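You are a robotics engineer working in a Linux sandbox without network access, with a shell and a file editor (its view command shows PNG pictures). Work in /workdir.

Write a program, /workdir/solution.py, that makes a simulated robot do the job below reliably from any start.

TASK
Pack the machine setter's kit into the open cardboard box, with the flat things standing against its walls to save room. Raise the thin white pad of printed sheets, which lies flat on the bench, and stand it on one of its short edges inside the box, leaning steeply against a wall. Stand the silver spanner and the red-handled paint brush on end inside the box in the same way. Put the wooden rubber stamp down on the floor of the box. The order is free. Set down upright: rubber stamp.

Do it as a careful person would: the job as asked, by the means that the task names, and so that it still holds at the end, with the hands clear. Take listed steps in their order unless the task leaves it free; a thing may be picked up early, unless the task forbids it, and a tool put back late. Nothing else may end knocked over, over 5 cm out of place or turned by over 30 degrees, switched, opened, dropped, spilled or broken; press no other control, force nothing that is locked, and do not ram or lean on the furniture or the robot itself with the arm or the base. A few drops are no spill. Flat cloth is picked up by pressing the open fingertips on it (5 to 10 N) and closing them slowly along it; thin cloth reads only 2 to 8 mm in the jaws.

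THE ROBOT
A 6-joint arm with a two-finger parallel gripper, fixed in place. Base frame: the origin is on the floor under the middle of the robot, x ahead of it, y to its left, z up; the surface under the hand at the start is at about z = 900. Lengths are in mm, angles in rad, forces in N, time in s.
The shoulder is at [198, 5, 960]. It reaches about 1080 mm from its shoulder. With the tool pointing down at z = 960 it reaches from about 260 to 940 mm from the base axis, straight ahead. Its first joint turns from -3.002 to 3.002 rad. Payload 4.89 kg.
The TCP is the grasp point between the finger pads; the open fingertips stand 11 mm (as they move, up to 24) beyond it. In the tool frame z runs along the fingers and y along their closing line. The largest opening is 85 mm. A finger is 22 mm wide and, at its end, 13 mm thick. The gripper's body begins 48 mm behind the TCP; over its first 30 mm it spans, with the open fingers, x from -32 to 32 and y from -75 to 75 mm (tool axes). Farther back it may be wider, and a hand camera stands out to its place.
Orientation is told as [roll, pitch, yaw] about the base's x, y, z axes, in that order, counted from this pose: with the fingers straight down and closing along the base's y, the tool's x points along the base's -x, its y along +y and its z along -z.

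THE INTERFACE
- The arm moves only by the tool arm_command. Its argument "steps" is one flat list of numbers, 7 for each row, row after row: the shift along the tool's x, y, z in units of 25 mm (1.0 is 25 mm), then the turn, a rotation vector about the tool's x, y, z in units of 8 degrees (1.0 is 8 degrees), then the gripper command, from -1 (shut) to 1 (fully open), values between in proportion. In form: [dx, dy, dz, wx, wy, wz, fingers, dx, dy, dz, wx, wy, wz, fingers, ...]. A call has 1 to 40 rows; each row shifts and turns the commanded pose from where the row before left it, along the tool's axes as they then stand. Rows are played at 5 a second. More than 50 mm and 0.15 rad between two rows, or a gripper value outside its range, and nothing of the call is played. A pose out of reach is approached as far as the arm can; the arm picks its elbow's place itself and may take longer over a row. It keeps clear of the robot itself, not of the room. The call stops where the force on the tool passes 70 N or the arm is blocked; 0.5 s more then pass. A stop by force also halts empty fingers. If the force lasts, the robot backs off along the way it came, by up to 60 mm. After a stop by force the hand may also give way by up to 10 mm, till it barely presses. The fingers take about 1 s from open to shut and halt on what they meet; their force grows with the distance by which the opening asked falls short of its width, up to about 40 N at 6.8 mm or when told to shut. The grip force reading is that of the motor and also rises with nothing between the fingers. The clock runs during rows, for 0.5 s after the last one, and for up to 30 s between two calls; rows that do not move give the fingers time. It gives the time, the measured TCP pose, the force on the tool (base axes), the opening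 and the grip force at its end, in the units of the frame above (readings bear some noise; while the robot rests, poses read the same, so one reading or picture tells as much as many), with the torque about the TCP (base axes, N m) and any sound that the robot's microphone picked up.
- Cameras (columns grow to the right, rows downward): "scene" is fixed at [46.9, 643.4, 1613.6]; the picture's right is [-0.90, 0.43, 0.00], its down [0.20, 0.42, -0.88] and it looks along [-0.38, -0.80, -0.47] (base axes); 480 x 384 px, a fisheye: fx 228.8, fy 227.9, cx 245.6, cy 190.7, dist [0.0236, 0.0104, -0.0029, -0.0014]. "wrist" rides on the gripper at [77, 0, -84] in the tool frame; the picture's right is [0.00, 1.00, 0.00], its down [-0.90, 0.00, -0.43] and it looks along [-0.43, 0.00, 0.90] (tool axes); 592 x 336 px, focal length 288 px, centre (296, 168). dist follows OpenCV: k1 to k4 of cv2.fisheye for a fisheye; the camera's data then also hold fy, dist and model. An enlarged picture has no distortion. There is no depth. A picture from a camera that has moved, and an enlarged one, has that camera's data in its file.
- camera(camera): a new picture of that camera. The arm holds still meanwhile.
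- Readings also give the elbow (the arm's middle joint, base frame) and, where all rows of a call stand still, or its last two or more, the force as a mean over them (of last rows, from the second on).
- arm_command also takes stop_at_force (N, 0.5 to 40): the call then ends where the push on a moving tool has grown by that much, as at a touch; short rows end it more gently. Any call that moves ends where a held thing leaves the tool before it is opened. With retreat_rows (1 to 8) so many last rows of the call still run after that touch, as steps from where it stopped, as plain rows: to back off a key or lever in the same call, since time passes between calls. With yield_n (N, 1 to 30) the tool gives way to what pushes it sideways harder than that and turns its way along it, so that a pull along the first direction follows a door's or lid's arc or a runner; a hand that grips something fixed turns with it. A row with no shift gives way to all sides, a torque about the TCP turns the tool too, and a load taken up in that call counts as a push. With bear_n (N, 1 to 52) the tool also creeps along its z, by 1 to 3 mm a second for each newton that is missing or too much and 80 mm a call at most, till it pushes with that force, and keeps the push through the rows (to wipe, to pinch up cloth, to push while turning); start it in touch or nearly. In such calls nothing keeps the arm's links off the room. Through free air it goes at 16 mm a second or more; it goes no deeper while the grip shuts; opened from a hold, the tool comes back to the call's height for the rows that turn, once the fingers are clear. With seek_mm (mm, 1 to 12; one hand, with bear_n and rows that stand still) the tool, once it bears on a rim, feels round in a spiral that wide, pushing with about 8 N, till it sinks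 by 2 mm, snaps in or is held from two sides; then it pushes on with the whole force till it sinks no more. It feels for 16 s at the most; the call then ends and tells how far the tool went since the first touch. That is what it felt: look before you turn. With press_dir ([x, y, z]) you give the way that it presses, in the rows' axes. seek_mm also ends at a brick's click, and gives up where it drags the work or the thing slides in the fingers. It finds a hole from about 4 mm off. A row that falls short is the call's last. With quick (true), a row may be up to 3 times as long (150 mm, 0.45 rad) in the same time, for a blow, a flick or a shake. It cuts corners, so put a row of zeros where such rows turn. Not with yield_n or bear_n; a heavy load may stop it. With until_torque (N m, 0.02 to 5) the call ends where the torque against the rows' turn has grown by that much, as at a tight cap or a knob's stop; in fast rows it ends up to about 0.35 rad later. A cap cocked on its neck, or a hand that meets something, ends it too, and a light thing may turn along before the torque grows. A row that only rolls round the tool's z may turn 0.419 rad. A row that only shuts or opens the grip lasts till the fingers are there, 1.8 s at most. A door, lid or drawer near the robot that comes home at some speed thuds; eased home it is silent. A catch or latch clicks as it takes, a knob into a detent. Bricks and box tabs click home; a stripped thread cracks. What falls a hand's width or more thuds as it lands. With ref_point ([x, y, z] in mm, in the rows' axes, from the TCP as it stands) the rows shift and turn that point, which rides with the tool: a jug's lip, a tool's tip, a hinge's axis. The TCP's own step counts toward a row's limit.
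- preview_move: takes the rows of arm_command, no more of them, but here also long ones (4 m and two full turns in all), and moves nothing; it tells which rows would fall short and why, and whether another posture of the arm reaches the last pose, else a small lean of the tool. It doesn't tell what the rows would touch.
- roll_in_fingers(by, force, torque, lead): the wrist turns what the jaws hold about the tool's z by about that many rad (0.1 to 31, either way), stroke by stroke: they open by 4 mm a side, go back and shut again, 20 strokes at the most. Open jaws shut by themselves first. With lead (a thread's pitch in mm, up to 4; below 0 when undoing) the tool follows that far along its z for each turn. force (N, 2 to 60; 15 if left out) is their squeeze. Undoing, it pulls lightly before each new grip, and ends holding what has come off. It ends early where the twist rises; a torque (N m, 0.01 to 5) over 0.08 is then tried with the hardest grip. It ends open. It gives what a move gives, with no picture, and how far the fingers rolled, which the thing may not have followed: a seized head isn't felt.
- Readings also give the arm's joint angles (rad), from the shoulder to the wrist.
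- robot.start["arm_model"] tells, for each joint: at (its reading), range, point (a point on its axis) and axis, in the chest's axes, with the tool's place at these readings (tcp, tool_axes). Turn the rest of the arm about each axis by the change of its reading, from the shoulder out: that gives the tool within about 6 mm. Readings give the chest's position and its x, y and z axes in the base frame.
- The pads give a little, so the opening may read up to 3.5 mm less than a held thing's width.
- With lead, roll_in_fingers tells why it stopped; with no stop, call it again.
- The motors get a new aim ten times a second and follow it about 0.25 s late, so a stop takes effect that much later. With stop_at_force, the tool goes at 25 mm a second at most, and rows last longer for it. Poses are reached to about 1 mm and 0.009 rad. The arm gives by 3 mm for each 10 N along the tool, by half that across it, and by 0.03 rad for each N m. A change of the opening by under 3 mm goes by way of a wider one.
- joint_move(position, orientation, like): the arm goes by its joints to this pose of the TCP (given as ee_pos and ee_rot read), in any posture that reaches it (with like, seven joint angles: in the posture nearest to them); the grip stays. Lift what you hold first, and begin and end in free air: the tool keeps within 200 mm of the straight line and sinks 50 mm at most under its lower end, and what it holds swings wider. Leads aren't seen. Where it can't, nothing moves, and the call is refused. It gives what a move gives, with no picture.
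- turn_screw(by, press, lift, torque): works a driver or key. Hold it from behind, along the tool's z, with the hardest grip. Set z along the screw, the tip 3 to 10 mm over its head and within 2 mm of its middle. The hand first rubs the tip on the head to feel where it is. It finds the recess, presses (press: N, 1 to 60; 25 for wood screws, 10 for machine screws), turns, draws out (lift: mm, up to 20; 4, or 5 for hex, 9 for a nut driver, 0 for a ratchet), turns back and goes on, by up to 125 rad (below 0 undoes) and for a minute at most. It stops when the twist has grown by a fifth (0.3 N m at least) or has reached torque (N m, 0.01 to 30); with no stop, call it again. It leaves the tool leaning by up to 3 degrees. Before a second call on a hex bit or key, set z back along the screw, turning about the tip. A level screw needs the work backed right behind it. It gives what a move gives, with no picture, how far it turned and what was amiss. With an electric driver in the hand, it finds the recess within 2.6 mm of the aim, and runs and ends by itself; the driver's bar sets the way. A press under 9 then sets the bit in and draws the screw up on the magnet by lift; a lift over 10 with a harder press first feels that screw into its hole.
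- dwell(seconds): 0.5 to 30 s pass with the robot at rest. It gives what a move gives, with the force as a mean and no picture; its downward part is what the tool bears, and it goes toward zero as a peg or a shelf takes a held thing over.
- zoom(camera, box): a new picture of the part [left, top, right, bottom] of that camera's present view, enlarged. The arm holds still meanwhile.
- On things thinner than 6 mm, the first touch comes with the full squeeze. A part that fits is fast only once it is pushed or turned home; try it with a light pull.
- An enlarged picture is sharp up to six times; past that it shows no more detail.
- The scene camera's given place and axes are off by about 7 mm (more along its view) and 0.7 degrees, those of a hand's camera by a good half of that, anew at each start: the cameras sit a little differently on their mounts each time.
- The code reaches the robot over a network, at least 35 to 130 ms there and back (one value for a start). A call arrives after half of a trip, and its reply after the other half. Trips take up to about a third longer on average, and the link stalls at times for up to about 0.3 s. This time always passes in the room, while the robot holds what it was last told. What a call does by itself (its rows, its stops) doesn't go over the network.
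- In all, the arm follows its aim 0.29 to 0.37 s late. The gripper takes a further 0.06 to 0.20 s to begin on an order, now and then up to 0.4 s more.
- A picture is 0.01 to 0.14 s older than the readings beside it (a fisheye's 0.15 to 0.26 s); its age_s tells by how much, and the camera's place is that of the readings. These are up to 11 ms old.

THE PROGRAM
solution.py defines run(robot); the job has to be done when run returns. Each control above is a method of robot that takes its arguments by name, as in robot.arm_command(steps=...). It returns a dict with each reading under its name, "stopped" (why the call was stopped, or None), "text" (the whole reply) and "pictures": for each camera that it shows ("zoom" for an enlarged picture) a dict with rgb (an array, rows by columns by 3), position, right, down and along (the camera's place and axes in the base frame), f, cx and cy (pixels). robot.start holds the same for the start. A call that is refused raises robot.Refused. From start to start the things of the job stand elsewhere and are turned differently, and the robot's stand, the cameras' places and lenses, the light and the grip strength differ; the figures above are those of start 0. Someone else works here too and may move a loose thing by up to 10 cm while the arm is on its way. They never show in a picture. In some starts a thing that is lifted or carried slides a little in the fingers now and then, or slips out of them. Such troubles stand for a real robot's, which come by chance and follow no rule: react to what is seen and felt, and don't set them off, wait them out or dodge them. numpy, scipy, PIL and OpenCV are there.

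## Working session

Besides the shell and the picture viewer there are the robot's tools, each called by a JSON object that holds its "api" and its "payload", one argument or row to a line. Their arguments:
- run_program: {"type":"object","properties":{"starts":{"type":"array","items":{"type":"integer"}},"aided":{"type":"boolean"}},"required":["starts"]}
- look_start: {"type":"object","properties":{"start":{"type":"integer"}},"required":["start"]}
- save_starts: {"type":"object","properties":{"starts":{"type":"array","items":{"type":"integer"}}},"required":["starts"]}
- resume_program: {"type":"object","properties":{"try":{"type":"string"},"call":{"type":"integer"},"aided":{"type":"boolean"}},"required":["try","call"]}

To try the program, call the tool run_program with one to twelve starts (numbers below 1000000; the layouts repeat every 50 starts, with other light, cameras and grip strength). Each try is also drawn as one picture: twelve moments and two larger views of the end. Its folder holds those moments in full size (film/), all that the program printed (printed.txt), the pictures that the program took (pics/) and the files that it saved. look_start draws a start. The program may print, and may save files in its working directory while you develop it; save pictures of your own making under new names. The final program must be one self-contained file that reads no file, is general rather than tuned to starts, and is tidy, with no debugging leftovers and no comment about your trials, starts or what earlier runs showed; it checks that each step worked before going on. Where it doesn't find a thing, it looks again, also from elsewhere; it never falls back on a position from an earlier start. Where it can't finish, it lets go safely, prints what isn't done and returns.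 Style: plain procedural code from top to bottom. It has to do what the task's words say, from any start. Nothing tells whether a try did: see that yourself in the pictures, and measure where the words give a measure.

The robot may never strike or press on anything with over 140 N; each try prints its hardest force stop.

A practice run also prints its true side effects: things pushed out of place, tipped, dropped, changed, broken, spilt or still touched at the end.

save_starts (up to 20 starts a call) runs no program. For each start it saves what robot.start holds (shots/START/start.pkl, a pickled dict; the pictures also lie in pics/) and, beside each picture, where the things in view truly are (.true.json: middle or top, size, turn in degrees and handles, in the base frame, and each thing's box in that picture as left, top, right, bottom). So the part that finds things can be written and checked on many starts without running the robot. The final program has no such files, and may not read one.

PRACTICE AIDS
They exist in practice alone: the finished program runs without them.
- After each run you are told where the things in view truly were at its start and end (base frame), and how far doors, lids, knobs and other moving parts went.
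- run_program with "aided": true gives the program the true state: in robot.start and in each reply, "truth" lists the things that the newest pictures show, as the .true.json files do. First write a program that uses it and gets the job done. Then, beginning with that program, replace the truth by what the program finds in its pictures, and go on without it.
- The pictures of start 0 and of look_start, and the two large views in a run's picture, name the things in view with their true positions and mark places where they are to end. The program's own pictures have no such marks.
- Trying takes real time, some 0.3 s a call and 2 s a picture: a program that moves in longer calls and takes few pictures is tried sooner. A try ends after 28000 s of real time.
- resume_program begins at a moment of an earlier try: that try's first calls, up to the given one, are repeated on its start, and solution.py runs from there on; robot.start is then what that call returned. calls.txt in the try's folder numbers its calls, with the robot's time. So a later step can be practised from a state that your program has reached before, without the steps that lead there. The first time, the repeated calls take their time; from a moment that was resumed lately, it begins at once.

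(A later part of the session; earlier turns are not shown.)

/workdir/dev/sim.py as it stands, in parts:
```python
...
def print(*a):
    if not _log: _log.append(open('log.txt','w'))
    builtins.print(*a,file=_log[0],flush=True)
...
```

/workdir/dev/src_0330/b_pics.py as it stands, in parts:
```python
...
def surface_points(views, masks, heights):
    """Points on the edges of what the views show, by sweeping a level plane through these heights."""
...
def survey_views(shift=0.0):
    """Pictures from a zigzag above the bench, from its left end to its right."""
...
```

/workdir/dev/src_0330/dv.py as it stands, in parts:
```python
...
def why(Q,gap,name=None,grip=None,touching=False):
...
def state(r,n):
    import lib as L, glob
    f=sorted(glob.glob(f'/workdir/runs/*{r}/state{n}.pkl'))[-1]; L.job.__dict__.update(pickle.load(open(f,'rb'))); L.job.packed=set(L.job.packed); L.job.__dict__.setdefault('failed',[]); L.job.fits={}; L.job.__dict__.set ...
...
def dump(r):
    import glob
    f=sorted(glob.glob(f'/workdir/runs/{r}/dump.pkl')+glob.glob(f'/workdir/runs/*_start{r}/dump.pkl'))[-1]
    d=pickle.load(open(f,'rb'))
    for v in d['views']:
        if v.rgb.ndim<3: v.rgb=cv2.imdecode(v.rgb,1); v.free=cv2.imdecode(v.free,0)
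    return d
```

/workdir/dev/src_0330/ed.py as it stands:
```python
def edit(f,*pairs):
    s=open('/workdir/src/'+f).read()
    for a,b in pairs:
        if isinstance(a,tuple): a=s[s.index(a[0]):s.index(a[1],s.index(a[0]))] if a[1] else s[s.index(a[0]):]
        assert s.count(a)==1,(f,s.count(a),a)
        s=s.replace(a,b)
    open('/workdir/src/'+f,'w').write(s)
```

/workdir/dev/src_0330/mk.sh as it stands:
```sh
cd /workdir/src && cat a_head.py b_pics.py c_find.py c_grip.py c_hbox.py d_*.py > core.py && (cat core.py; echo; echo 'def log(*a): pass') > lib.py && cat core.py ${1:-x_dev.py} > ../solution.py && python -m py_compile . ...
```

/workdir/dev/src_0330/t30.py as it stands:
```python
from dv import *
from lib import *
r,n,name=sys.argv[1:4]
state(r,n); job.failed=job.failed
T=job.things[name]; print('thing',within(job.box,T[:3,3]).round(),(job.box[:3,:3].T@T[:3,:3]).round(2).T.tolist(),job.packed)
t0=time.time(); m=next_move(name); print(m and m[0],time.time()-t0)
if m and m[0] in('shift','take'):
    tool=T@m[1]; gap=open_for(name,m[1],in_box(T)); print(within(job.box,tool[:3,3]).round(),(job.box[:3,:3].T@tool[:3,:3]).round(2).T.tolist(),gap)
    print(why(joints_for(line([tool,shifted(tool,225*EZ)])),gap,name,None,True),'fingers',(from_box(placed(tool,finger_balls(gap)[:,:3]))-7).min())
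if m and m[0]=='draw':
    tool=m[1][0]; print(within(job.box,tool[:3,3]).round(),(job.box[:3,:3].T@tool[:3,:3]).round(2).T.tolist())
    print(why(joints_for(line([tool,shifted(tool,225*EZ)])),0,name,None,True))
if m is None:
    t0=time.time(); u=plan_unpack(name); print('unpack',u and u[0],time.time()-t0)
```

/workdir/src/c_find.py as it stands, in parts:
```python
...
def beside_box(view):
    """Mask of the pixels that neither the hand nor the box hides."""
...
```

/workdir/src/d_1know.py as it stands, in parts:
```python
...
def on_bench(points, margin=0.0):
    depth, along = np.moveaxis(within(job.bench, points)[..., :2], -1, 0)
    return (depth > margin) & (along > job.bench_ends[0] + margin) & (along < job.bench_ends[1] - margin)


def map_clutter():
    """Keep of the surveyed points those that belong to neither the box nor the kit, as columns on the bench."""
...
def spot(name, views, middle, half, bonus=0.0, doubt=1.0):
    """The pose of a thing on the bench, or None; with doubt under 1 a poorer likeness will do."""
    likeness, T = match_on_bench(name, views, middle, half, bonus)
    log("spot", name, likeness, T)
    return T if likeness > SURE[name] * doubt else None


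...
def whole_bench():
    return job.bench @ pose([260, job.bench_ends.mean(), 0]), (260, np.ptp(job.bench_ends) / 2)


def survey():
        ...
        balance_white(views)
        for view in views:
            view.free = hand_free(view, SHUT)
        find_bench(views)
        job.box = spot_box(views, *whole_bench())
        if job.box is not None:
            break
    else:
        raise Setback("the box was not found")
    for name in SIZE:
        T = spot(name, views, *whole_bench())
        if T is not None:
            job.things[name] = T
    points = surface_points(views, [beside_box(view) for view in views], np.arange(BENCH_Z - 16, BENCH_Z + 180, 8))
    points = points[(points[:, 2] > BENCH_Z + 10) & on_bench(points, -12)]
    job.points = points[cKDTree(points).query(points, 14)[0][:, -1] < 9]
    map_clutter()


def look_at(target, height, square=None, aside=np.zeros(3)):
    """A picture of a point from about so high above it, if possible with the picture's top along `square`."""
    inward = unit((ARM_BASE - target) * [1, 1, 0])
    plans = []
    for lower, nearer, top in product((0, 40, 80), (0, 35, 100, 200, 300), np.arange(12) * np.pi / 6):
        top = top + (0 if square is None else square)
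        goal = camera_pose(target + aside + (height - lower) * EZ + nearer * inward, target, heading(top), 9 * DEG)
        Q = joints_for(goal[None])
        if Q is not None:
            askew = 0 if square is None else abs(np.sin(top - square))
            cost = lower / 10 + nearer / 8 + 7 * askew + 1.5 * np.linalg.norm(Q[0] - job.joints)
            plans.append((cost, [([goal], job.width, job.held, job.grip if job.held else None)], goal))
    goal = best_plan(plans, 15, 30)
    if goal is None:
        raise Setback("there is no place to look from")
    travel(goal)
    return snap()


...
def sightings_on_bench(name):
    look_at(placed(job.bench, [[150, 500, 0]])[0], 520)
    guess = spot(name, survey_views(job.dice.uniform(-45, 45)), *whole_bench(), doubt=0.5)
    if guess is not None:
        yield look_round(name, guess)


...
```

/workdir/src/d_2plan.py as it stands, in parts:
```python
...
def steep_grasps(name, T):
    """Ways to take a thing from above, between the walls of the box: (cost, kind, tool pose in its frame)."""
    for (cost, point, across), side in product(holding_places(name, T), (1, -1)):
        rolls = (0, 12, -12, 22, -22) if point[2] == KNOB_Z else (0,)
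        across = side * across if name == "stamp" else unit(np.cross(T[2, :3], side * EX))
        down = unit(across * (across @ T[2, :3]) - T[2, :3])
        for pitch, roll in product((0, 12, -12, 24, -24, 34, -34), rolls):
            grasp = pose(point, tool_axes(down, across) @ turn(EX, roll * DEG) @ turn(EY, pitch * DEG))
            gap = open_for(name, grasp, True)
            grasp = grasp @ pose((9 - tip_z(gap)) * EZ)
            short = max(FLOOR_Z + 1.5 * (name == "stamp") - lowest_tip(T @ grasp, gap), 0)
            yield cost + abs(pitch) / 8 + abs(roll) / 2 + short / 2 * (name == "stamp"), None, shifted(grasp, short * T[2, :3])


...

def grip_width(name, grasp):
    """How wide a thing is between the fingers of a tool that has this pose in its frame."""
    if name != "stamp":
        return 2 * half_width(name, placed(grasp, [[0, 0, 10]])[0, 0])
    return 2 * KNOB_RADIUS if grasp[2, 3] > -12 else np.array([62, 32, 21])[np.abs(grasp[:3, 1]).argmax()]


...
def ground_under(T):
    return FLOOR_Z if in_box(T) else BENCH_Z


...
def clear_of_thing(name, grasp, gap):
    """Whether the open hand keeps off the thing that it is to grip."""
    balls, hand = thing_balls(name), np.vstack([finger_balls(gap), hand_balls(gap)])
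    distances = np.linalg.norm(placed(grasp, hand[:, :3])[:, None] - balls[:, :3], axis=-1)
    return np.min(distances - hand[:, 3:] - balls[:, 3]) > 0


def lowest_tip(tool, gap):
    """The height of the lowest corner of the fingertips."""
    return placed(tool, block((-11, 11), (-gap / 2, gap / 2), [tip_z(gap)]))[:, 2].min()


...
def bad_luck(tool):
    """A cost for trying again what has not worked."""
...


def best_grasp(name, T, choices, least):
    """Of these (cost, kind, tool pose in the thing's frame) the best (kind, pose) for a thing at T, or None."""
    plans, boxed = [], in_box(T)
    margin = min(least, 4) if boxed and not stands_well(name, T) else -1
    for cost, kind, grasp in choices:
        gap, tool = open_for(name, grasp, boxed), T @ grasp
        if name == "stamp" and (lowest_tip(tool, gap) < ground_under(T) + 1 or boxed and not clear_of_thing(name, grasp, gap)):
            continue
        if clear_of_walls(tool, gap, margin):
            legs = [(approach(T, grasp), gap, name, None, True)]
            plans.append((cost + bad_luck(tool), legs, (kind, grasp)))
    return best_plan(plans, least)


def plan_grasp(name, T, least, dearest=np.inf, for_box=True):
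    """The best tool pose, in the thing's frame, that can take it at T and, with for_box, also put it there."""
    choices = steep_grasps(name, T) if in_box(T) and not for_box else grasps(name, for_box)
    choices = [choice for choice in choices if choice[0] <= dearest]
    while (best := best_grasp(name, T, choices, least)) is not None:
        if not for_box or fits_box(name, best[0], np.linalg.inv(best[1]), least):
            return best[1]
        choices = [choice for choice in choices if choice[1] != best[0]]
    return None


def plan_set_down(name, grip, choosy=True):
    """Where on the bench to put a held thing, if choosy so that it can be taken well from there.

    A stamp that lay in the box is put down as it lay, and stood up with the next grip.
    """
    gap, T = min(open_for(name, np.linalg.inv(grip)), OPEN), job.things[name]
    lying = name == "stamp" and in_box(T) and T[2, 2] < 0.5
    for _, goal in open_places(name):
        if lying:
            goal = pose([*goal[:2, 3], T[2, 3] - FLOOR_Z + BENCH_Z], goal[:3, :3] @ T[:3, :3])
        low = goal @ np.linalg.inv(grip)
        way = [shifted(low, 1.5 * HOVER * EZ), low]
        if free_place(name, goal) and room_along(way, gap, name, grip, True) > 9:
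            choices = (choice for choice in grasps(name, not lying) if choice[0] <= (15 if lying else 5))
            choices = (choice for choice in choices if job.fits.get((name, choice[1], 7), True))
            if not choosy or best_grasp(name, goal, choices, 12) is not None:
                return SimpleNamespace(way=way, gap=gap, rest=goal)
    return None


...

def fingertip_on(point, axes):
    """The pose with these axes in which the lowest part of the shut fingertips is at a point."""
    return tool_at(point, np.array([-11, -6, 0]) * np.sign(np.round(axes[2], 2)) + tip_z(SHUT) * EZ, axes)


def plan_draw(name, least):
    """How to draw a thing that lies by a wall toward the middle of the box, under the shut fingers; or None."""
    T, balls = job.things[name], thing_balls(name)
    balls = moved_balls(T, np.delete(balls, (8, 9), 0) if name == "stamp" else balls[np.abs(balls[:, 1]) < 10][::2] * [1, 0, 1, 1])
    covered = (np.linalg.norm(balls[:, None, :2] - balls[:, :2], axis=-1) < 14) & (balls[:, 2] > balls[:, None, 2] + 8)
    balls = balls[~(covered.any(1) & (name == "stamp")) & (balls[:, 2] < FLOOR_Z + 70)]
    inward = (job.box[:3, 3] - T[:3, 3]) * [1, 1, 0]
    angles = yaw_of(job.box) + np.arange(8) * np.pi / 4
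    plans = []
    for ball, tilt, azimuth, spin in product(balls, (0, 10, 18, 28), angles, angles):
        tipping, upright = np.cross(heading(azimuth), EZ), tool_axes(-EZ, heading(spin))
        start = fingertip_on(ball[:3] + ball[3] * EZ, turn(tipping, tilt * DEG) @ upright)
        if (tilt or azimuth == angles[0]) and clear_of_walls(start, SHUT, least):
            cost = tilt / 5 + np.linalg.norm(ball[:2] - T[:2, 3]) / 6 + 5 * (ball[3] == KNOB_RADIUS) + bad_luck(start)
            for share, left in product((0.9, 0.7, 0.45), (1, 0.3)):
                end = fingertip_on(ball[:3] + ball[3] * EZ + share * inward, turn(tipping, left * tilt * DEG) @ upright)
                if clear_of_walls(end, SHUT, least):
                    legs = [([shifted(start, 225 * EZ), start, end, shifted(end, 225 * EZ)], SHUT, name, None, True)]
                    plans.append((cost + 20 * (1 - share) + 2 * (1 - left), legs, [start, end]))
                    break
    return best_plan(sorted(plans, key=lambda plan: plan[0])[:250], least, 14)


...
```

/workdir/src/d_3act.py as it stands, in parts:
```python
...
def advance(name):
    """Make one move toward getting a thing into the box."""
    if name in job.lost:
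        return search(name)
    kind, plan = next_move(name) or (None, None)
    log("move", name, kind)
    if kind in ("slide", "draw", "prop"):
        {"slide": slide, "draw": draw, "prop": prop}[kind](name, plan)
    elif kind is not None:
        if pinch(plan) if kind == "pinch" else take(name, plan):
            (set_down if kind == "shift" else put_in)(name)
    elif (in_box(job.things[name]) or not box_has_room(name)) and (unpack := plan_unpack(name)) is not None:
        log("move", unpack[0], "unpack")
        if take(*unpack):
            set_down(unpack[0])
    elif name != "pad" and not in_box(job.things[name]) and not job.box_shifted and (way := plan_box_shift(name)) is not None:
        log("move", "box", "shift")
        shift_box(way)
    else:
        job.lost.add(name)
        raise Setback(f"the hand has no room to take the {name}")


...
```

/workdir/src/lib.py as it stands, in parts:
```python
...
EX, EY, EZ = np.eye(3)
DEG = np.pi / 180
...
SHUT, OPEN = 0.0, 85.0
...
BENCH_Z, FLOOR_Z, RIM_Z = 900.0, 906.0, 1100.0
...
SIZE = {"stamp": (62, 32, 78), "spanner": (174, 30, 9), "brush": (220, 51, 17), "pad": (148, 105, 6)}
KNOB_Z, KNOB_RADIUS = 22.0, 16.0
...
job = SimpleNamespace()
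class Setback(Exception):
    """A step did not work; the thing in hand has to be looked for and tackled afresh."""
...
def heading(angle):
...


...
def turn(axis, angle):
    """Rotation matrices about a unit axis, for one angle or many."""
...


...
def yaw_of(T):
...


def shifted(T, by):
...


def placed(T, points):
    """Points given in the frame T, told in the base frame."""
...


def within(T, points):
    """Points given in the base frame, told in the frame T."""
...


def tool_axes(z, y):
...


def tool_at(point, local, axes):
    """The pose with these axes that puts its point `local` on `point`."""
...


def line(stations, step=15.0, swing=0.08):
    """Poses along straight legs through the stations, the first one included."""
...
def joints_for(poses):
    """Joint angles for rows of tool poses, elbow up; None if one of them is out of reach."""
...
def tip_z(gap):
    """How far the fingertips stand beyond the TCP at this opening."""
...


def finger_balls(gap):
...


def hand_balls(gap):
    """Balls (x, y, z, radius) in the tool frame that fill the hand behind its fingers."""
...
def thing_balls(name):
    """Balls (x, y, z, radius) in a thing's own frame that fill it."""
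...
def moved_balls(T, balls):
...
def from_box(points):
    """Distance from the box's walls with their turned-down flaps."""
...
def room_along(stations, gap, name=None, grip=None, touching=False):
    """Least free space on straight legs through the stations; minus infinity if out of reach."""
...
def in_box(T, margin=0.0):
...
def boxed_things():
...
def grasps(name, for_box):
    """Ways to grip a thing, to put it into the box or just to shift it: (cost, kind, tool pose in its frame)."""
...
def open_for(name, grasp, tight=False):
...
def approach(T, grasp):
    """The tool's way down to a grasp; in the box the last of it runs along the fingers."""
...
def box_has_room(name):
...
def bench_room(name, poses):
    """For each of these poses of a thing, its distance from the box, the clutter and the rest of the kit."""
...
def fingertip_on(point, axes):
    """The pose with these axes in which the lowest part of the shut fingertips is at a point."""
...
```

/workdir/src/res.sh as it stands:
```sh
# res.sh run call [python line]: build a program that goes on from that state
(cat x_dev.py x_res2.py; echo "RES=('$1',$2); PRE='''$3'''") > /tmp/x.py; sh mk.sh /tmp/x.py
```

```bash
cd /workdir/src; cat > q.py <<'E'
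from dv import *
from lib import *
import lib as L
state('039_start166',202)
name='spanner'
T, balls = job.things[name], thing_balls(name)
balls = moved_balls(T, balls[np.abs(balls[:, 1]) < 10][::2] * [1, 0, 1, 1]); balls=balls[balls[:,2]<FLOOR_Z+70]
print(within(job.box,balls[:,:3]).round())
angles = yaw_of(job.box) + np.arange(8) * np.pi / 4
def cl(tool):
    balls = np.vstack([finger_balls(0), hand_balls(0)]); d=from_box(placed(tool, balls[:, :3])) - balls[:, 3]; return round(d.min(),1),balls[d.argmin()].round()
R=[]
for ball, tilt, azimuth, spin in product(balls, (0, 10, 18, 28), angles, angles):
        tipping, upright = np.cross(heading(azimuth), EZ), tool_axes(-EZ, heading(spin))
        start = fingertip_on(ball[:3] + ball[3] * EZ, turn(tipping, tilt * DEG) @ upright)
        R.append((cl(start),within(job.box,ball[:3]).round(),tilt,round((azimuth-angles[0])/DEG),round((spin-angles[0])/DEG),start))
R.sort(key=lambda r:-r[0][0])
for r in R[:14]: print(r[:5], why(joints_for(line([shifted(r[5],225*EZ),r[5]])),0,name,None,True))
E
python q.py
```

```text
[[125. -31.  75.]
 [125. -22.  65.]
 [125. -13.  55.]
 [125.  -3.  44.]
 [124.   6.  34.]
 [124.   6.  34.]
 [124.  15.  24.]]
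((np.float64(-11.1), array([-4.,  6., 17.,  7.])), array([124.,  15.,  24.]), 28, 0, 90) box -35 row 16/17 link24 at [  89. -129.  224.] total -35
((np.float64(-11.3), array([  0.,  63., -72.,  13.])), array([125., -31.,  75.]), 28, 0, 0) box -11 row 16/17 [  0.  63. -72.  13.] at [353. -90. 196.] total -11
((np.float64(-11.3), array([-4.,  6., 17.,  7.])), array([124.,   6.,  34.]), 28, 0, 90) box -26 row 16/17 link24 at [  88. -137.  234.] total -26
((np.float64(-11.3), array([-4.,  6., 17.,  7.])), array([124.,   6.,  34.]), 28, 0, 90) box -26 row 16/17 link24 at [  88. -137.  234.] total -26
((np.float64(-11.5), array([-4.,  6., 17.,  7.])), array([125.,  -3.,  44.]), 28, 0, 90) box -16 row 16/17 link24 at [  86. -144.  245.] total -16
((np.float64(-11.5), array([ 4., -6., 17.,  7.])), array([125.,  -3.,  44.]), 28, 0, 270) box -16 row 16/17 link24 at [  86. -144.  245.] total -16
((np.float64(-11.6), array([-4.,  6., 17.,  7.])), array([125., -13.,  55.]), 28, 0, 90) box -6 row 16/17 link24 at [  84. -151.  255.] total -6
((np.float64(-11.6), array([ 4., -6., 17.,  7.])), array([125., -13.,  55.]), 28, 0, 270) box -7 row 16/17 [ 82.   0. -97.  22.] at [362. -72. 209.] total -7
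((np.float64(-11.8), array([-4.,  6., 17.,  7.])), array([125., -22.,  65.]), 28, 0, 90) box 2 row 13/17 [  0.  -5. -30.  19.] at [321. -85. 164.] total 2
((np.float64(-11.8), array([ 4., -6., 17.,  7.])), array([125., -22.,  65.]), 28, 0, 270) box 1 row 16/17 [ 82.   0. -97.  22.] at [362. -81. 220.] total 1
((np.float64(-12.0), array([-4.,  6., 17.,  7.])), array([125., -31.,  75.]), 28, 0, 90) box -7 row 13/17 [  0. -63. -58.  13.] at [ 306. -151.  199.] total -7
((np.float64(-12.0), array([ 4., -6., 17.,  7.])), array([125., -31.,  75.]), 28, 0, 270) box -7 row 15/17 [  0.  63. -58.  13.] at [ 306. -151.  171.] total -7
((np.float64(-12.9), array([ 82.,   0., -97.,  22.])), array([124.,   6.,  34.]), 28, 0, 270) box -26 row 16/17 link24 at [  88. -137.  234.] total -26
((np.float64(-12.9), array([ 82.,   0., -97.,  22.])), array([124.,   6.,  34.]), 28, 0, 270) box -26 row 16/17 link24 at [  88. -137.  234.] total -26
```

```bash
cd /workdir/src; cat t34.py; python t34.py | cut -c1-200 | tail -130
```

```text
from dv import *
import lib as L, glob, re
for f in sorted(glob.glob('/workdir/runs/0[1-9]*/log.txt')):
    r=f.split('/')[3]
    if r<'017': continue
    ls=open(f).read().splitlines()
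    for i,l in enumerate(ls):
        m=re.search(r'left the tool.*rows (\d+) p \[(.*?)\] w \S+ held (stamp|brush|pad|spanner) since (\S+)',l)
        if not m: continue
        st=sorted(glob.glob(f'/workdir/runs/{r}/state*.pkl'))
        if not st: continue
        j=pickle.load(open(st[0],'rb')); p=np.array(eval(m[2]))
        nx=next((x for x in ls[i:] if f'MOVED {m[3]}' in x),''); q=re.search(r'-> \[(.*?)\] \S+ tilt (\S+)',nx)
        e=(L.within(j['box'],np.array(q[1].split(),float)).round().astype(int).tolist(),q[2]) if q else None
        print(r[:3],r[9:],m[3],'since',m[4],'rows',m[1],'tcp/box',L.within(j['box'],p).round().astype(int).tolist(),'depth',round(L.within(j['bench'],p)[0]),'->',e)
021 2 brush since 5.4 rows 40 tcp/box [120, 533, 129] depth 196 -> ([162, 496, 8], '179')
021 2 brush since 30.3 rows 5 tcp/box [103, 0, 233] depth 315 -> ([102, 1, 114], '103')
021 2 spanner since 3.6 rows 5 tcp/box [84, 795, 95] depth 96 -> ([101, 782, 4], '179')
021 2 pad since 10.8 rows 32 tcp/box [54, 270, 404] depth 200 -> ([96, 205, 3], '0')
022 108 stamp since 3.6 rows 5 tcp/box [-276, -391, 128] depth 64 -> ([-78, -41, 22], '89')
022 108 stamp since 12.7 rows 17 tcp/box [-14, -5, 256] depth 192 -> ([-78, -41, 22], '89')
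022 108 spanner since 3.6 rows 5 tcp/box [251, 767, 96] depth 200 -> ([218, 806, 4], '1')
022 108 spanner since 70.7 rows 40 tcp/box [82, 4, 304] depth 280 -> ([35, -1, 10], '179')
022 108 pad since 10.6 rows 38 tcp/box [17, 272, 252] depth 134 -> ([-8, 344, 3], '180')
022 109 stamp since 20.5 rows 13 tcp/box [-17, 13, 279] depth 235 -> ([17, 66, 28], '108')
022 118 stamp since 14.9 rows 18 tcp/box [1, -50, 428] depth 198 -> ([-72, -48, 22], '89')
023 129 stamp since 19.6 rows 40 tcp/box [1, -1, 235] depth 228 -> ([15, 62, 22], '89')
023 129 brush since 3.4 rows 5 tcp/box [97, 563, 62] depth 198 -> ([88, 501, 8], '0')
023 129 brush since 20.9 rows 26 tcp/box [94, 0, 269] depth 320 -> ([113, -7, 115], '82')
023 129 spanner since 7.6 rows 40 tcp/box [67, 493, 172] depth 184 -> ([97, 566, 4], '1')
027 100 stamp since 9.1 rows 28 tcp/box [24, -200, 291] depth 198 -> ([101, -483, 16], '89')
028 105 stamp since 4.3 rows 18 tcp/box [-10, -44, 162] depth 135 -> ([3, -9, 45], '0')
028 105 brush since 1.4 rows 4 tcp/box [-37, 24, 45] depth 93 -> ([-1, 11, 14], '179')
028 105 brush since 1.5 rows 4 tcp/box [-29, 24, 46] depth 101 -> ([8, 12, 14], '179')
028 105 brush since 2.4 rows 4 tcp/box [100, 363, 41] depth 151 -> ([26, 368, 8], '179')
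028 105 pad since 18.5 rows 27 tcp/box [173, 312, 336] depth 234 -> ([234, 380, 3], '0')
028 107 brush since 3.8 rows 5 tcp/box [-130, 650, 96] depth 108 -> ([-127, 574, 8], '0')
028 107 brush since 7.6 rows 28 tcp/box [-53, 489, 205] depth 188 -> ([-85, 500, 8], '0')
028 107 brush since 4.2 rows 5 tcp/box [-84, 581, 95] depth 156 -> ([-87, 502, 8], '0')
028 107 spanner since 2.5 rows 4 tcp/box [-53, -288, 42] depth 196 -> ([-100, -268, 4], '1')
028 107 spanner since 7.1 rows 33 tcp/box [-54, -315, 136] depth 195 -> ([-100, -268, 4], '1')
028 107 pad since 20.2 rows 40 tcp/box [-35, -72, 272] depth 212 -> ([-31, -72, 78], '106')
029 111 stamp since 19.9 rows 40 tcp/box [29, 57, 187] depth 281 -> ([17, 1, 22], '89')
029 111 stamp since 17.0 rows 40 tcp/box [32, 57, 206] depth 281 -> ([98, 122, 28], '108')
029 111 brush since 21.6 rows 9 tcp/box [-44, 79, 386] depth 292 -> ([8, 90, 32], '12')
029 111 spanner since 2.2 rows 4 tcp/box [-637, -38, 40] depth 92 -> None
029 111 pad since 10.7 rows 34 tcp/box [-127, -9, 382] depth 193 -> ([-234, 10, 3], '180')
029 120 brush since 9.0 rows 20 tcp/box [144, 494, 102] depth 214 -> ([161, 523, 8], '0')
029 132 brush since 6.3 rows 40 tcp/box [-130, 432, 136] depth 122 -> ([-63, 454, 8], '0')
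029 133 spanner since 8.0 rows 12 tcp/box [131, 791, 130] depth 147 -> ([120, 793, 4], '1')
029 134 brush since 7.3 rows 34 tcp/box [33, 474, 215] depth 235 -> ([-16, 554, 15], '9')
029 134 pad since 11.5 rows 36 tcp/box [39, 192, 382] depth 214 -> ([-119, 243, 3], '0')
029 134 pad since 10.9 rows 33 tcp/box [-8, 353, 325] depth 183 -> ([14, 391, 3], '0')
029 135 brush since 9.5 rows 20 tcp/box [646, 20, 53] depth 184 -> ([619, -2, 8], '0')
029 135 pad since 20.5 rows 25 tcp/box [512, 75, 211] depth 124 -> ([517, 2, 3], '0')
029 136 pad since 10.5 rows 39 tcp/box [-41, 358, 195] depth 217 -> ([-30, 388, 3], '0')
033 134 stamp since 3.8 rows 5 tcp/box [91, -493, 130] depth 197 -> ([35, -464, 16], '89')
033 134 brush since 2.4 rows 4 tcp/box [-52, 299, 41] depth 131 -> ([-1, -73, 114], '77')
033 134 brush since 2.1 rows 4 tcp/box [-55, 301, 41] depth 128 -> ([-1, -73, 114], '77')
033 135 spanner since 16.8 rows 40 tcp/box [280, 61, 365] depth 130 -> ([110, 429, -756], '179')
033 135 stamp since 23.4 rows 40 tcp/box [-2, -2, 185] depth 183 -> ([-4, -20, 45], '0')
033 137 pad since 18.0 rows 31 tcp/box [332, 79, 374] depth 111 -> ([262, 9, 3], '180')
033 138 stamp since 19.2 rows 7 tcp/box [-5, 6, 291] depth 186 -> ([60, -27, 28], '108')
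033 138 brush since 2.3 rows 4 tcp/box [-464, -58, 41] depth 122 -> ([-483, 16, 8], '0')
033 138 brush since 3.9 rows 5 tcp/box [-466, -61, 93] depth 120 -> ([-483, 16, 8], '0')
033 141 pad since 22.0 rows 40 tcp/box [-58, 401, 134] depth 128 -> ([-36, 365, 3], '0')
033 141 spanner since 8.2 rows 8 tcp/box [12, 809, 130] depth 147 -> ([6, 828, 4], '1')
033 141 spanner since 18.7 rows 40 tcp/box [-3, 49, 363] depth 226 -> ([17, 165, 4], '179')
033 141 stamp since 22.4 rows 40 tcp/box [-2, -3, 127] depth 233 -> ([-7, -2, 45], '0')
034 146 spanner since 15.6 rows 32 tcp/box [-715, -57, 127] depth 175 -> None
035 153 stamp since 14.2 rows 40 tcp/box [-72, -247, 165] depth 137 -> ([-137, -293, 16], '89')
035 153 stamp since 16.4 rows 27 tcp/box [-40, -308, 110] depth 153 -> ([20, -317, 39], '0')
035 153 pad since 21.8 rows 40 tcp/box [-165, 264, 368] depth 174 -> ([-215, 475, 3], '180')
035 157 brush since 18.0 rows 34 tcp/box [94, 1, 420] depth 340 -> ([104, -45, 106], '64')
035 157 pad since 28.3 rows 39 tcp/box [-82, 102, 363] depth 164 -> ([-36, 264, 3], '180')
035 157 pad since 25.0 rows 40 tcp/box [-87, 367, 209] depth 161 -> ([-103, 358, 3], '0')
035 157 pad since 26.2 rows 40 tcp/box [-110, 13, 324] depth 136 -> ([-110, 13, 78], '105')
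035 159 brush since 7.4 rows 9 tcp/box [39, 570, 99] depth 151 -> ([31, 649, 8], '0')
035 159 pad since 24.5 rows 40 tcp/box [-61, 428, 143] depth 89 -> ([-53, 448, 3], '0')
035 159 pad since 21.4 rows 40 tcp/box [43, 417, 275] depth 192 -> ([43, 418, 3], '0')
035 160 stamp since 10.0 rows 23 tcp/box [-20, -346, 102] depth 143 -> ([49, -409, 16], '89')
035 160 brush since 2.7 rows 4 tcp/box [123, 524, 48] depth 285 -> ([41, 547, 8], '0')
035 160 brush since 21.8 rows 4 tcp/box [93, 2, 412] depth 256 -> ([0, -58, 14], '179')
035 160 brush since 17.4 rows 40 tcp/box [29, 213, 413] depth 192 -> ([-110, 344, 11], '3')
035 160 pad since 30.0 rows 40 tcp/box [-107, 0, 267] depth 56 -> ([-107, 1, 78], '106')
035 160 spanner since 2.7 rows 5 tcp/box [-61, 713, 52] depth 101 -> None
035 162 brush since 6.6 rows 7 tcp/box [-140, 575, 128] depth 181 -> ([-138, 546, 8], '0')
035 162 spanner since 19.7 rows 40 tcp/box [-72, 353, 141] depth 209 -> ([-90, 339, 4], '1')
035 162 spanner since 12.4 rows 25 tcp/box [-102, 278, 146] depth 167 -> ([-130, 275, 4], '1')
039 166 stamp since 19.6 rows 40 tcp/box [-21, -1, 126] depth 193 -> ([-19, 64, 22], '89')
039 166 stamp since 18.9 rows 20 tcp/box [-65, 371, 110] depth 160 -> ([-7, 416, 16], '89')
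039 166 brush since 2.5 rows 5 tcp/box [-19, 533, 45] depth 212 -> None
039 166 spanner since 3.6 rows 5 tcp/box [-53, 730, 93] depth 184 -> ([-97, 759, 4], '1')
039 166 spanner since 31.4 rows 27 tcp/box [84, 2, 231] depth 298 -> ([123, -39, 77], '96')
039 167 brush since 19.9 rows 40 tcp/box [-29, 467, 213] depth 128 -> ([66, 560, 8], '0')
039 167 spanner since 13.0 rows 34 tcp/box [85, 689, 107] depth 235 -> ([14, 844, 4], '1')
039 168 brush since 3.7 rows 5 tcp/box [-186, 675, 92] depth 55 -> ([-117, 706, 8], '0')
039 168 pad since 18.7 rows 40 tcp/box [-62, 386, 231] depth 161 -> ([-65, 374, 3], '0')
039 168 spanner since 3.8 rows 5 tcp/box [-48, 766, 94] depth 198 -> ([-95, 789, 4], '1')
039 168 spanner since 13.6 rows 33 tcp/box [-25, 661, 143] depth 215 -> ([-90, 769, 4], '1')
039 171 stamp since 24.0 rows 40 tcp/box [-119, -466, 206] depth 193 -> ([7, -367, 16], '89')
039 171 pad since 18.3 rows 28 tcp/box [-94, 65, 376] depth 194 -> ([-154, 247, 3], '0')
039 171 spanner since 3.3 rows 5 tcp/box [-56, 691, 92] depth 204 -> ([-52, 691, 4], '1')
039 171 spanner since 14.2 rows 14 tcp/box [-63, 666, 132] depth 198 -> ([-66, 706, 4], '1')
039 172 brush since 2.2 rows 4 tcp/box [-10, 570, 41] depth 13 -> ([-104, 1, 115], '79')
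039 172 brush since 39.2 rows 26 tcp/box [-91, 0, 235] depth 66 -> ([-104, 1, 115], '79')
039 172 spanner since 17.5 rows 32 tcp/box [31, 55, 379] depth 172 -> ([95, 324, 4], '179')
039 173 pad since 35.5 rows 40 tcp/box [-82, 0, 216] depth 100 -> ([-106, -23, 78], '106')
```

```bash
cd /workdir/src; cat > q2.py <<'E'
from ed import edit
edit('d_2plan.py',
(('def fingertip_on(','def plan_draw('),'''def fingertip_on(point, axes, low=1.0):
    """The pose with these axes in which the shut fingertips touch a point: low is 1 at their lowest corner, 0 midway."""
    return tool_at(point, low * np.array([-11, -6, 0]) * np.sign(np.round(axes[2], 2)) + tip_z(SHUT) * EZ, axes)


'''),
('''    for ball, tilt, azimuth, spin in product(balls, (0, 10, 18, 28), angles, angles):''','''    slants = [(0, 1), (10, 1), (18, 1), (28, 1)] + [(12, 0), (18, 0), (12, -0.7), (18, -0.7)] * (name != "stamp")
    for ball, (tilt, low), azimuth, spin in product(balls, slants, angles, angles):'''),
('''turn(tipping, tilt * DEG) @ upright)
''','''turn(tipping, tilt * DEG) @ upright, low)
'''),
('''            cost = tilt / 5 + np.linalg.norm(ball[:2] - T[:2, 3]) / 6 + 5 * (ball[3] == KNOB_RADIUS) + bad_luck(start)
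''','''            cost = tilt * (2 - low) / 5 + np.linalg.norm(ball[:2] - T[:2, 3]) / 6 + 5 * (ball[3] == KNOB_RADIUS) + bad_luck(start)
'''),
('''turn(tipping, left * tilt * DEG) @ upright)''','''turn(tipping, left * tilt * DEG) @ upright, low)'''),
)
E
python q2.py; sh mk.sh; python t30.py 039_start166 202 spanner
```

```text
thing [125. -41.  85.] [[-0.01, 0.68, -0.73], [-0.52, -0.63, -0.58], [-0.86, 0.37, 0.36]] {'stamp', 'pad', 'brush'}
draw 6.539588212966919
[110.  -3.  69.] [[-0.95, -0.0, -0.31], [0.0, 1.0, 0.0], [0.31, 0.0, -0.95]]
box 10 row 0/17 link24 at [ 107. -145.  270.] total 10
```

```bash
cd /workdir/src; cat > q2.py <<'E'
from ed import edit
edit('d_2plan.py',
('''short = max(FLOOR_Z + 1.5 * (name == "stamp") - lowest_tip(T @ grasp, gap), 0)''','''short = max(ground_under(T) + 1.5 * (name == "stamp") - lowest_tip(T @ grasp, gap), 0)'''),
('''    return 2 * KNOB_RADIUS if grasp[2, 3] > -12 else np.array([62, 32, 21])[np.abs(grasp[:3, 1]).argmax()]
''','''    return np.array([62, 32, 21])[np.abs(grasp[:3, 1]).argmax()] if on_base(grasp) else 2 * KNOB_RADIUS
'''),
('''def grip_width(name, grasp):''','''def on_base(grasp):
    """Whether a grasp takes the stamp by its base and not by its knob."""
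    return grasp[2, 3] < -12


def grip_width(name, grasp):'''),
('''        if name == "stamp" and (lowest_tip(tool, gap) < ground_under(T) + 1 or boxed and not clear_of_thing(name, grasp, gap)):
            continue
''','''        if name == "stamp" and lowest_tip(tool, gap) < ground_under(T) + 1:
            continue
        if name == "stamp" and (boxed or on_base(grasp)) and not clear_of_thing(name, grasp, gap):
            continue
'''),
('''    choices = [choice for choice in choices if choice[0] <= dearest]
''','''    choices = [choice for choice in choices if choice[0] <= dearest]
    if name == "stamp" and T[2, 2] < 0.5 and not for_box and not in_box(T):
        choices += [(cost + 25, kind, grasp) for cost, kind, grasp in steep_grasps(name, T) if on_base(grasp)]
'''),
('''    A stamp that lay in the box is put down as it lay, and stood up with the next grip.''','''    A stamp that lay in the box or is held by its base is put down as it lay, and stood up with the next grip.'''),
('''    lying = name == "stamp" and in_box(T) and T[2, 2] < 0.5''','''    lying = name == "stamp" and T[2, 2] < 0.5 and (in_box(T) or on_base(np.linalg.inv(grip)))'''),
('''T[2, 3] - FLOOR_Z + BENCH_Z], goal''','''T[2, 3] - ground_under(T) + BENCH_Z], goal'''),
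)
E
python q2.py; sh mk.sh; python t30.py 039_start171 46 stamp; grep -n "def in_box" -A6 c_*.py; grep -n "def stamp_poses\|def match_stamp" -A32 c_find.py | head -90
```

```text
thing [   4. -371.   16.] [[-0.99, 0.11, 0.0], [-0.0, -0.02, 1.0], [0.11, 0.99, 0.02]] set()
None 1.3768913745880127
unpack None 1.4066696166992188e-05
c_hbox.py:3:def in_box(T, margin=0.0):
c_hbox.py-4-    return np.all(np.abs(within(job.box, T[:3, 3])[:2]) < BOX_HALF + margin)
c_hbox.py-5-
c_hbox.py-6-
c_hbox.py-7-def boxed_things():
c_hbox.py-8-    return {name for name, T in job.things.items() if in_box(T)}
c_hbox.py-9-
205:def match_stamp(views, masks, allowed):
206-    """The likeliest (likeness, pose) of the stamp on the bench, at a place that is allowed."""
207-    woods = [warmth(blur(log_colour(view), 0.7)) for view in views]
208-    seeds = []
209-    for view, mask, wood in zip(views, masks, woods):
210-        blobs = cv2.morphologyEx(np.uint8(wood > 0.5) * mask, cv2.MORPH_OPEN, np.ones((3, 3)))
211-        _, _, stats, middles = cv2.connectedComponentsWithStats(blobs)
212-        for area, point in zip(stats[1:, 4], at_height(view, middles[1:], BENCH_Z + 30)):
213-            area *= (within(view.pose, point)[2] / view.lens[0, 0]) ** 2
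214-            if 900 < area < 7000 and allowed(point) and all(np.linalg.norm(point - seed) > 15 for seed in seeds):
215-                seeds.append(point)
216-    found = []
217-    for seed in seeds:
218-        order = np.argsort([np.linalg.norm(view.pose[:3, 3] - seed) for view in views])
219-        cuts = [cut_out(views[k], woods[k], masks[k], seed) for k in order]
220-        cuts = [cut for cut in cuts if cut.free[40:70, 40:70].mean() > 0.4][:4]
221-        rests = STAMP_RESTS + [shifted(STAMP_RESTS[1], 15 * EY)]
222-        trials = [(stamp_likeness(cuts, flat_pose(*seed[:2], BENCH_Z, yaw) @ rest), yaw, rest)
223-                  for rest, yaw in product(rests, np.arange(12) * np.pi / 6)]
224-        for likeness, yaw, rest in sorted(trials, key=lambda trial: -trial[0])[:4]:
225-            if likeness > 0.25:
226-                def stand(x):
227-                    return flat_pose(x[0], x[1], BENCH_Z, x[2] / 25) @ rest
228-                T = stand(climb(lambda x: stamp_likeness(cuts, stand(x)), np.array([*seed[:2], 25 * yaw]), 5.0))
229-                found.append((stamp_likeness(cuts, T), T))
230-    return likeliest(found)
231-
232-
233-def beside_box(view):
234-    """Mask of the pixels that neither the hand nor the box hides."""
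235-    across = np.linspace(-1, 1, 9)
236-    walls = block(*np.outer(RIM_HALF + 3, across), np.linspace(0, RIM_Z - BENCH_Z, 6))
237-    flaps = block(*np.outer(BOX_HALF + BOX_SKIRT, across), [95])
```

```bash
cd /workdir/src; python v15.py 039_start171:46; cat > q.py <<'E'
from dv import *
from lib import *
state('039_start171',46)
name='stamp';T=job.things[name]
print(within(job.bench,T[:3,3]), box_has_room(name), bench_room(name,T[None]))
R=[]
for cost,kind,grasp in list(steep_grasps(name,T))+list(grasps(name,False)):
    gap=open_for(name,grasp,False); tool=T@grasp
    if lowest_tip(tool,gap)<BENCH_Z+1: continue
    Q=joints_for(line(approach(T,grasp)))
    R.append((room_along(approach(T,grasp),gap,name,None,True),round(cost),on_base(grasp),gap,clear_of_thing(name,grasp,gap),why(Q,gap,name,None,True)))
R.sort(key=lambda r:-r[0]); print(len(R))
for r in R[:10]: print(r)
print([r for r in R if r[2]][:5])
E
python q.py
```

```text
039_start171:46 base [-382.   42.   60.] {'stamp': (array([ 313., -450.]), 852), 'spanner': (array([201., 608.]), 813), 'brush': (array([173., 462.]), 696), 'pad': (array([ 83., 314.]), 538)}
[ 312.51215417 -450.00538268   16.5       ] True [-5.14717771]
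204
(np.float64(-5.0943909100006906), 7, np.True_, np.int64(51), np.True_, 'other -5 row 2/6 [-4. 32. 14.  7.] at [ 295. -445.   61.] total -5')
(np.float64(-5.0943909100006906), 7, np.True_, np.int64(51), np.True_, 'other -5 row 2/6 [  4. -32.  14.   7.] at [ 295. -445.   61.] total -5')
(np.float64(-5.660935553327457), 6, np.True_, np.int64(51), np.True_, 'other -6 row 2/6 [  4. -32.  14.   7.] at [ 295. -445.   60.] total -6')
(np.float64(-5.660935553327484), 6, np.True_, np.int64(51), np.True_, 'other -6 row 2/6 [-4. 32. 14.  7.] at [ 295. -445.   60.] total -6')
(np.float64(-8.8697870584582), 4, np.True_, np.int64(51), np.False_, 'other -9 row 5/6 [  0.  20. -80.  32.] at [ 271. -457.  108.] total -9')
(np.float64(-8.8697870584582), 4, np.True_, np.int64(51), np.False_, 'other -9 row 5/6 [  0. -20. -80.  32.] at [ 271. -457.  108.] total -9')
(np.float64(-12.863241202665176), 6, np.False_, 62.0, np.True_, 'other -13 row 5/6 [  0. -20. -80.  32.] at [ 314. -428.  111.] total -13')
(np.float64(-16.989758586362036), 12, np.False_, 62.0, np.True_, 'other -17 row 5/6 [  0. -20. -80.  32.] at [ 298. -427.  112.] total -17')
(np.float64(-16.989758586362036), 12, np.False_, 62.0, np.True_, 'other -17 row 5/6 [  0.  20. -80.  32.] at [ 298. -427.  112.] total -17')
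(np.float64(-18.550705835701212), 0, np.False_, 62.0, np.True_, 'other -19 row 3/6 [  0.  36. -36.  19.] at [ 350. -430.   92.] total -19')
[(np.float64(-5.0943909100006906), 7, np.True_, np.int64(51), np.True_, 'other -5 row 2/6 [-4. 32. 14.  7.] at [ 295. -445.   61.] total -5'), (np.float64(-5.0943909100006906), 7, np.True_, np.int64(51), np.True_, 'other -5 row 2/6 [  4. -32.  14.   7.] at [ 295. -445.   61.] total -5'), (np.float64(-5.660935553327457), 6, np.True_, np.int64(51), np.True_, 'other -6 row 2/6 [  4. -32.  14.   7.] at [ 295. -445.   60.] total -6'), (np.float64(-5.660935553327484), 6, np.True_, np.int64(51), np.True_, 'other -6 row 2/6 [-4. 32. 14.  7.] at [ 295. -445.   60.] total -6'), (np.float64(-8.8697870584582), 4, np.True_, np.int64(51), np.False_, 'other -9 row 5/6 [  0.  20. -80.  32.] at [ 271. -457.  108.] total -9')]
```

View /workdir/tmp.png

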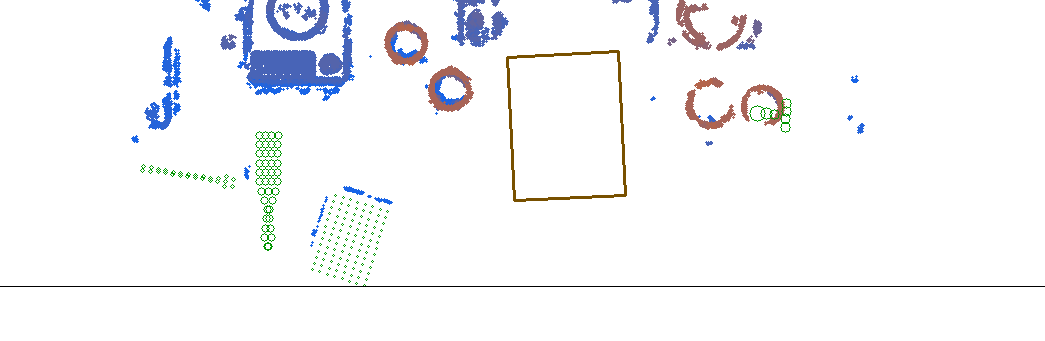

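```bash
cd /workdir/src; grep -h "OTHER" ../runs/039_start171/log.txt | cut -c1-200; python - <<'E'
from dv import *
import lib as L
d=dump('039_start171')
last=None
for v in d['views'][:20]:
    c=[t['centre'] for t in v.truth if t['name']=='plastic cup']
    print(v.n,c)
E
grep -h OTHER ../runs/03[3-9]*/log.txt | grep -v "key\|switch\|button" | cut -c1-150 | wc -l;  grep OTHER ../runs/03[3-9]*/log.txt | grep -v "key\|switch\|button" | awk '$0 ~ /nearest/' | cut -c9-170 | head -40
```

```text
 118.0 OTHER plastic cup [ 264. -858.  953.] tilt 0 nearest 42.38 pic16
 397.7 OTHER cup lid [ 836. -578.  904.] tilt 0 nearest 586.08 pic40
 504.4 OTHER plastic cup [1245.   14.  996.] tilt 0 nearest 763.96 pic47
0 []
1 []
2 []
3 []
4 []
5 []
6 [[649.0, -462.0, 953.0]]
7 []
8 [[649.0, -462.0, 953.0]]
9 []
10 [[295.0, -780.0, 953.0]]
11 [[295.0, -780.0, 953.0], [224.0, -844.0, 953.0]]
12 [[295.0, -780.0, 953.0], [224.0, -844.0, 953.0]]
13 [[224.0, -844.0, 953.0], [295.0, -780.0, 953.0]]
14 []
15 [[224.0, -844.0, 953.0], [295.0, -780.0, 953.0]]
16 [[264.0, -858.0, 953.0], [295.0, -780.0, 953.0]]
17 [[264.0, -858.0, 953.0], [295.0, -780.0, 953.0]]
18 [[264.0, -858.0, 953.0], [295.0, -780.0, 953.0]]
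19 [[649.0, -462.0, 953.0]]
78
033_start111/log.txt: 174.2 OTHER cup lid [ 939. -557.  904.] tilt 0 nearest 586.08 pic22
033_start123/log.txt: 135.5 OTHER cup lid [862. 270. 904.] tilt 0 nearest 585.85 pic20
033_start123/log.txt: 356.0 OTHER plastic cup [770. 940. 996.] tilt 0 nearest 731.70 pic32
033_start134/log.txt: 234.4 OTHER cup lid [ 776. -465.  904.] tilt 0 nearest 585.15 pic34
033_start134/log.txt: 234.4 OTHER plastic cup [1209.   50.  996.] tilt 0 nearest 738.01 pic34
033_start135/log.txt: 163.5 OTHER cup lid [937. 170. 904.] tilt 0 nearest 585.85 pic21
033_start135/log.txt: 476.6 OTHER plastic cup [770. 840. 996.] tilt 0 nearest 722.88 pic58
033_start137/log.txt: 276.6 OTHER cup lid [950. 185. 904.] tilt 0 nearest 585.85 pic30
033_start137/log.txt: 522.0 OTHER plastic cup [820. 890. 996.] tilt 0 nearest 760.99 pic69
033_start138/log.txt: 331.0 OTHER cup lid [902. 170. 904.] tilt 0 nearest 585.85 pic29
033_start138/log.txt: 532.8 OTHER plastic cup [820. 840. 996.] tilt 0 nearest 733.44 pic43
033_start139/log.txt: 129.3 OTHER cup lid [ 770. -459.  904.] tilt 0 nearest 585.73 pic16
033_start140/log.txt: 317.0 OTHER plastic cup [1209.   50.  996.] tilt 0 nearest 721.62 pic32
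033_start141/log.txt: 184.7 OTHER cup lid [950. 126. 904.] tilt 0 nearest 585.85 pic25
033_start141/log.txt: 419.4 OTHER plastic cup [820. 840. 996.] tilt 0 nearest 769.92 pic39
033_start142/log.txt: 212.2 OTHER plastic cup [1244.   85.  996.] tilt 0 nearest 722.06 pic31
033_start142/log.txt: 293.7 OTHER cup lid [ 888. -506.  904.] tilt 0 nearest 586.08 pic37
033_start143/log.txt: 127.7 OTHER cup lid [ 853. -612.  904.] tilt 0 nearest 586.08 pic16
033_start143/log.txt: 371.1 OTHER plastic cup [1209.  -21.  996.] tilt 0 nearest 723.47 pic30
033_start144/log.txt: 129.6 OTHER plastic cup [1244.   85.  996.] tilt 0 nearest 721.98 pic16
034_start145/log.txt:  76.0 OTHER cup lid [ 841. -529.  904.] tilt 0 nearest 586.08 pic15
034_start145/log.txt: 391.3 OTHER plastic cup [1245.   14.  996.] tilt 0 nearest 731.19 pic39
034_start146/log.txt: 179.9 OTHER plastic cup [1174.   14.  996.] tilt 0 nearest 721.32 pic33
034_start146/log.txt: 263.3 OTHER plastic cup [ 658. -473.  953.] tilt 0 nearest 11.18 pic38
034_start147/log.txt:  78.7 OTHER plastic cup [1245.   14.  996.] tilt 0 nearest 721.85 pic15
034_start148/log.txt:  83.0 OTHER plastic cup [1280.   50.  996.] tilt 0 nearest 758.35 pic15
034_start149/log.txt: 242.5 OTHER cup lid [ 817. -436.  904.] tilt 0 nearest 585.73 pic28
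034_start150/log.txt: 290.8 OTHER plastic cup [1245.   14.  996.] tilt 0 nearest 723.20 pic34
034_start151/log.txt:  86.4 OTHER plastic cup [820. 940. 996.] tilt 0 nearest 732.55 pic17
034_start151/log.txt: 262.2 OTHER plastic cup [ 677. -203.  932.] tilt 82 nearest 56.96 pic31
034_start151/log.txt: 275.3 OTHER plastic cup [ 717. -467.  930.] tilt 84 nearest 131.31 pic36
034_start151/log.txt: 275.3 OTHER cup lid [ 728. -196.  939.] tilt 82 nearest 106.90 pic36
034_start151/log.txt: 382.4 OTHER cup lid [907. 270. 904.] tilt 0 nearest 500.42 pic45
034_start152/log.txt: 114.3 OTHER cup lid [ 654. -286. 1004.] tilt 0 nearest 12.53 pic18
034_start152/log.txt: 114.3 OTHER plastic cup [ 654. -286.  953.] tilt 0 nearest 12.53 pic18
034_start152/log.txt: 203.1 OTHER cup lid [900. 228. 904.] tilt 0 nearest 578.54 pic32
034_start152/log.txt: 221.9 OTHER plastic cup [770. 940. 996.] tilt 0 nearest 767.93 pic34
035_start153/log.txt: 310.2 OTHER plastic cup [1245.   14.  996.] tilt 0 nearest 723.22 pic47
035_start153/log.txt: 504.2 OTHER cup lid [ 884. -573.  904.] tilt 0 nearest 585.73 pic66
035_start154/log.txt: 143.4 OTHER plastic cup [820. 890. 996.] tilt 0 nearest 684.66 pic20
```

```bash
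cd /workdir/src; grep -n "def survey_views" -A32 c_find.py b_pics.py | cut -d- -f3- | head -60; cat > q2.py <<'E'
from ed import edit
edit('d_1know.py',
(('''        raise Setback("the box was not found")
    for name in SIZE:''','def look_at('),'''        raise Setback("the box was not found")
    map_bench(views)


def map_bench(views):
    """Note where the kit lies on the bench, and what else stands there."""
    for name in sorted(set(SIZE) - boxed_things()):
        T = spot(name, views, *whole_bench())
        if T is not None:
            job.things[name] = T
    points = surface_points(views, [beside_box(view) for view in views], np.arange(BENCH_Z - 16, BENCH_Z + 180, 8))
    points = points[(points[:, 2] > BENCH_Z + 10) & on_bench(points, -12)]
    job.points = points[cKDTree(points).query(points, 14)[0][:, -1] < 9]
    map_clutter()


def fresh_views():
    """New pictures of the whole bench."""
    job.gap = SHUT
    look_at(placed(job.bench, [[150, 500, 0]])[0], 520)
    return survey_views(job.dice.uniform(-45, 45))


'''),
('''    look_at(placed(job.bench, [[150, 500, 0]])[0], 520)
    guess = spot(name, survey_views(job.dice.uniform(-45, 45)), *whole_bench(), doubt=0.5)''','''    guess = spot(name, fresh_views(), *whole_bench(), doubt=0.5)'''),
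)
edit('d_3act.py',
('''        job.lost.add(name)
        raise Setback(f"the hand has no room''','''        if not in_box(job.things[name]):
            map_bench(fresh_views())
        job.lost.add(name)
        raise Setback(f"the hand has no room'''),
)
E
python q2.py; sh res.sh 039_start171 46 'ORDER=("stamp",)'
```

```text
b_pics.py:219:def survey_views(shift=0.0):
    """Pictures from a zigzag above the bench, from its left end to its right."""
    views = []
    for count, along in enumerate(np.arange(680, -640, -90) + shift):
        spot = placed(job.bench, [[240 if count % 2 else 130, along, 0]])[0] - ARM_BASE
        spot *= min(1, (790 if count % 2 else 700) / np.hypot(*spot[:2]))
        views.append(sweep_to(spot + ARM_BASE, (4 if count % 2 else -7) * DEG))
    return [view for view in views if view]
```

{"api": "resume_program", "payload": {
  "try": "039_start171",
  "call": 46,
  "aided": true
}}

```text
start 171: the program ran to its end; ended at 190 s after 18 calls; force stops 0; side effects: none; picture: runs/040_start171/film.png
truly, at the start (base frame, mm): pad of moulding recipe sheets middle [582.0, -139.0, 903.0], turned 118.0 degrees; open cardboard box middle [451.0, -568.0, 1000.0], turned -42.0 degrees; spanner middle [874.0, -15.0, 904.0], turned -144.0 degrees; paint brush middle [751.0, -97.0, 908.0], turned -45.0 degrees; rubber stamp middle [105.0, -856.0, 939.0], turned -129.0 degrees; carton top [451.0, -564.0, 906.0], turned -42.0 degrees
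truly, at the end (base frame, mm): pad of moulding recipe sheets middle [582.0, -139.0, 903.0], turned 118.0 degrees; open cardboard box middle [451.0, -568.0, 1000.0], turned -42.0 degrees; spanner middle [874.0, -15.0, 904.0], turned -144.0 degrees; paint brush middle [751.0, -97.0, 908.0], turned -45.0 degrees; rubber stamp middle [455.0, -559.0, 945.0], turned 137.0 degrees; carton top [451.0, -564.0, 906.0], turned -42.0 degrees; cup lid middle [295.0, -780.0, 1004.0], turned -130.0 degrees
truly, parts that move: tester ram slides from 0 (shut) to 58 (open) mm: 0 at the start, 0 to 0 on the way, 0 at the end; green test key slides from 0 (shut) to 3 (open) mm: -0 at the start, -0 to -0 on the way, -0 at the end; white back key slides from 0 (shut) to 3 (open) mm: -0 at the start, -0 to -0 on the way, -0 at the end; feed handwheel turns from 0 (shut) to 360 (open) degrees: -0 at the start, -0 to -0 on the way, -0 at the end; red emergency stop button slides from 0 (shut) to 6 (open) mm: 0 at the start, 0 to 0 on the way, 0 at the end; red belt off key slides from 0 (shut) to 3 (open) mm: -0 at the start, -0 to -0 on the way, -0 at the end; green belt on key slides from 0 (shut) to 3 (open) mm: -0 at the start, -0 to -0 on the way, -0 at the end; red main switch turns from -90 (shut) to 0 (open) degrees: 0 at the start, 0 to 0 on the way, 0 at the end
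{}
1 packed
```

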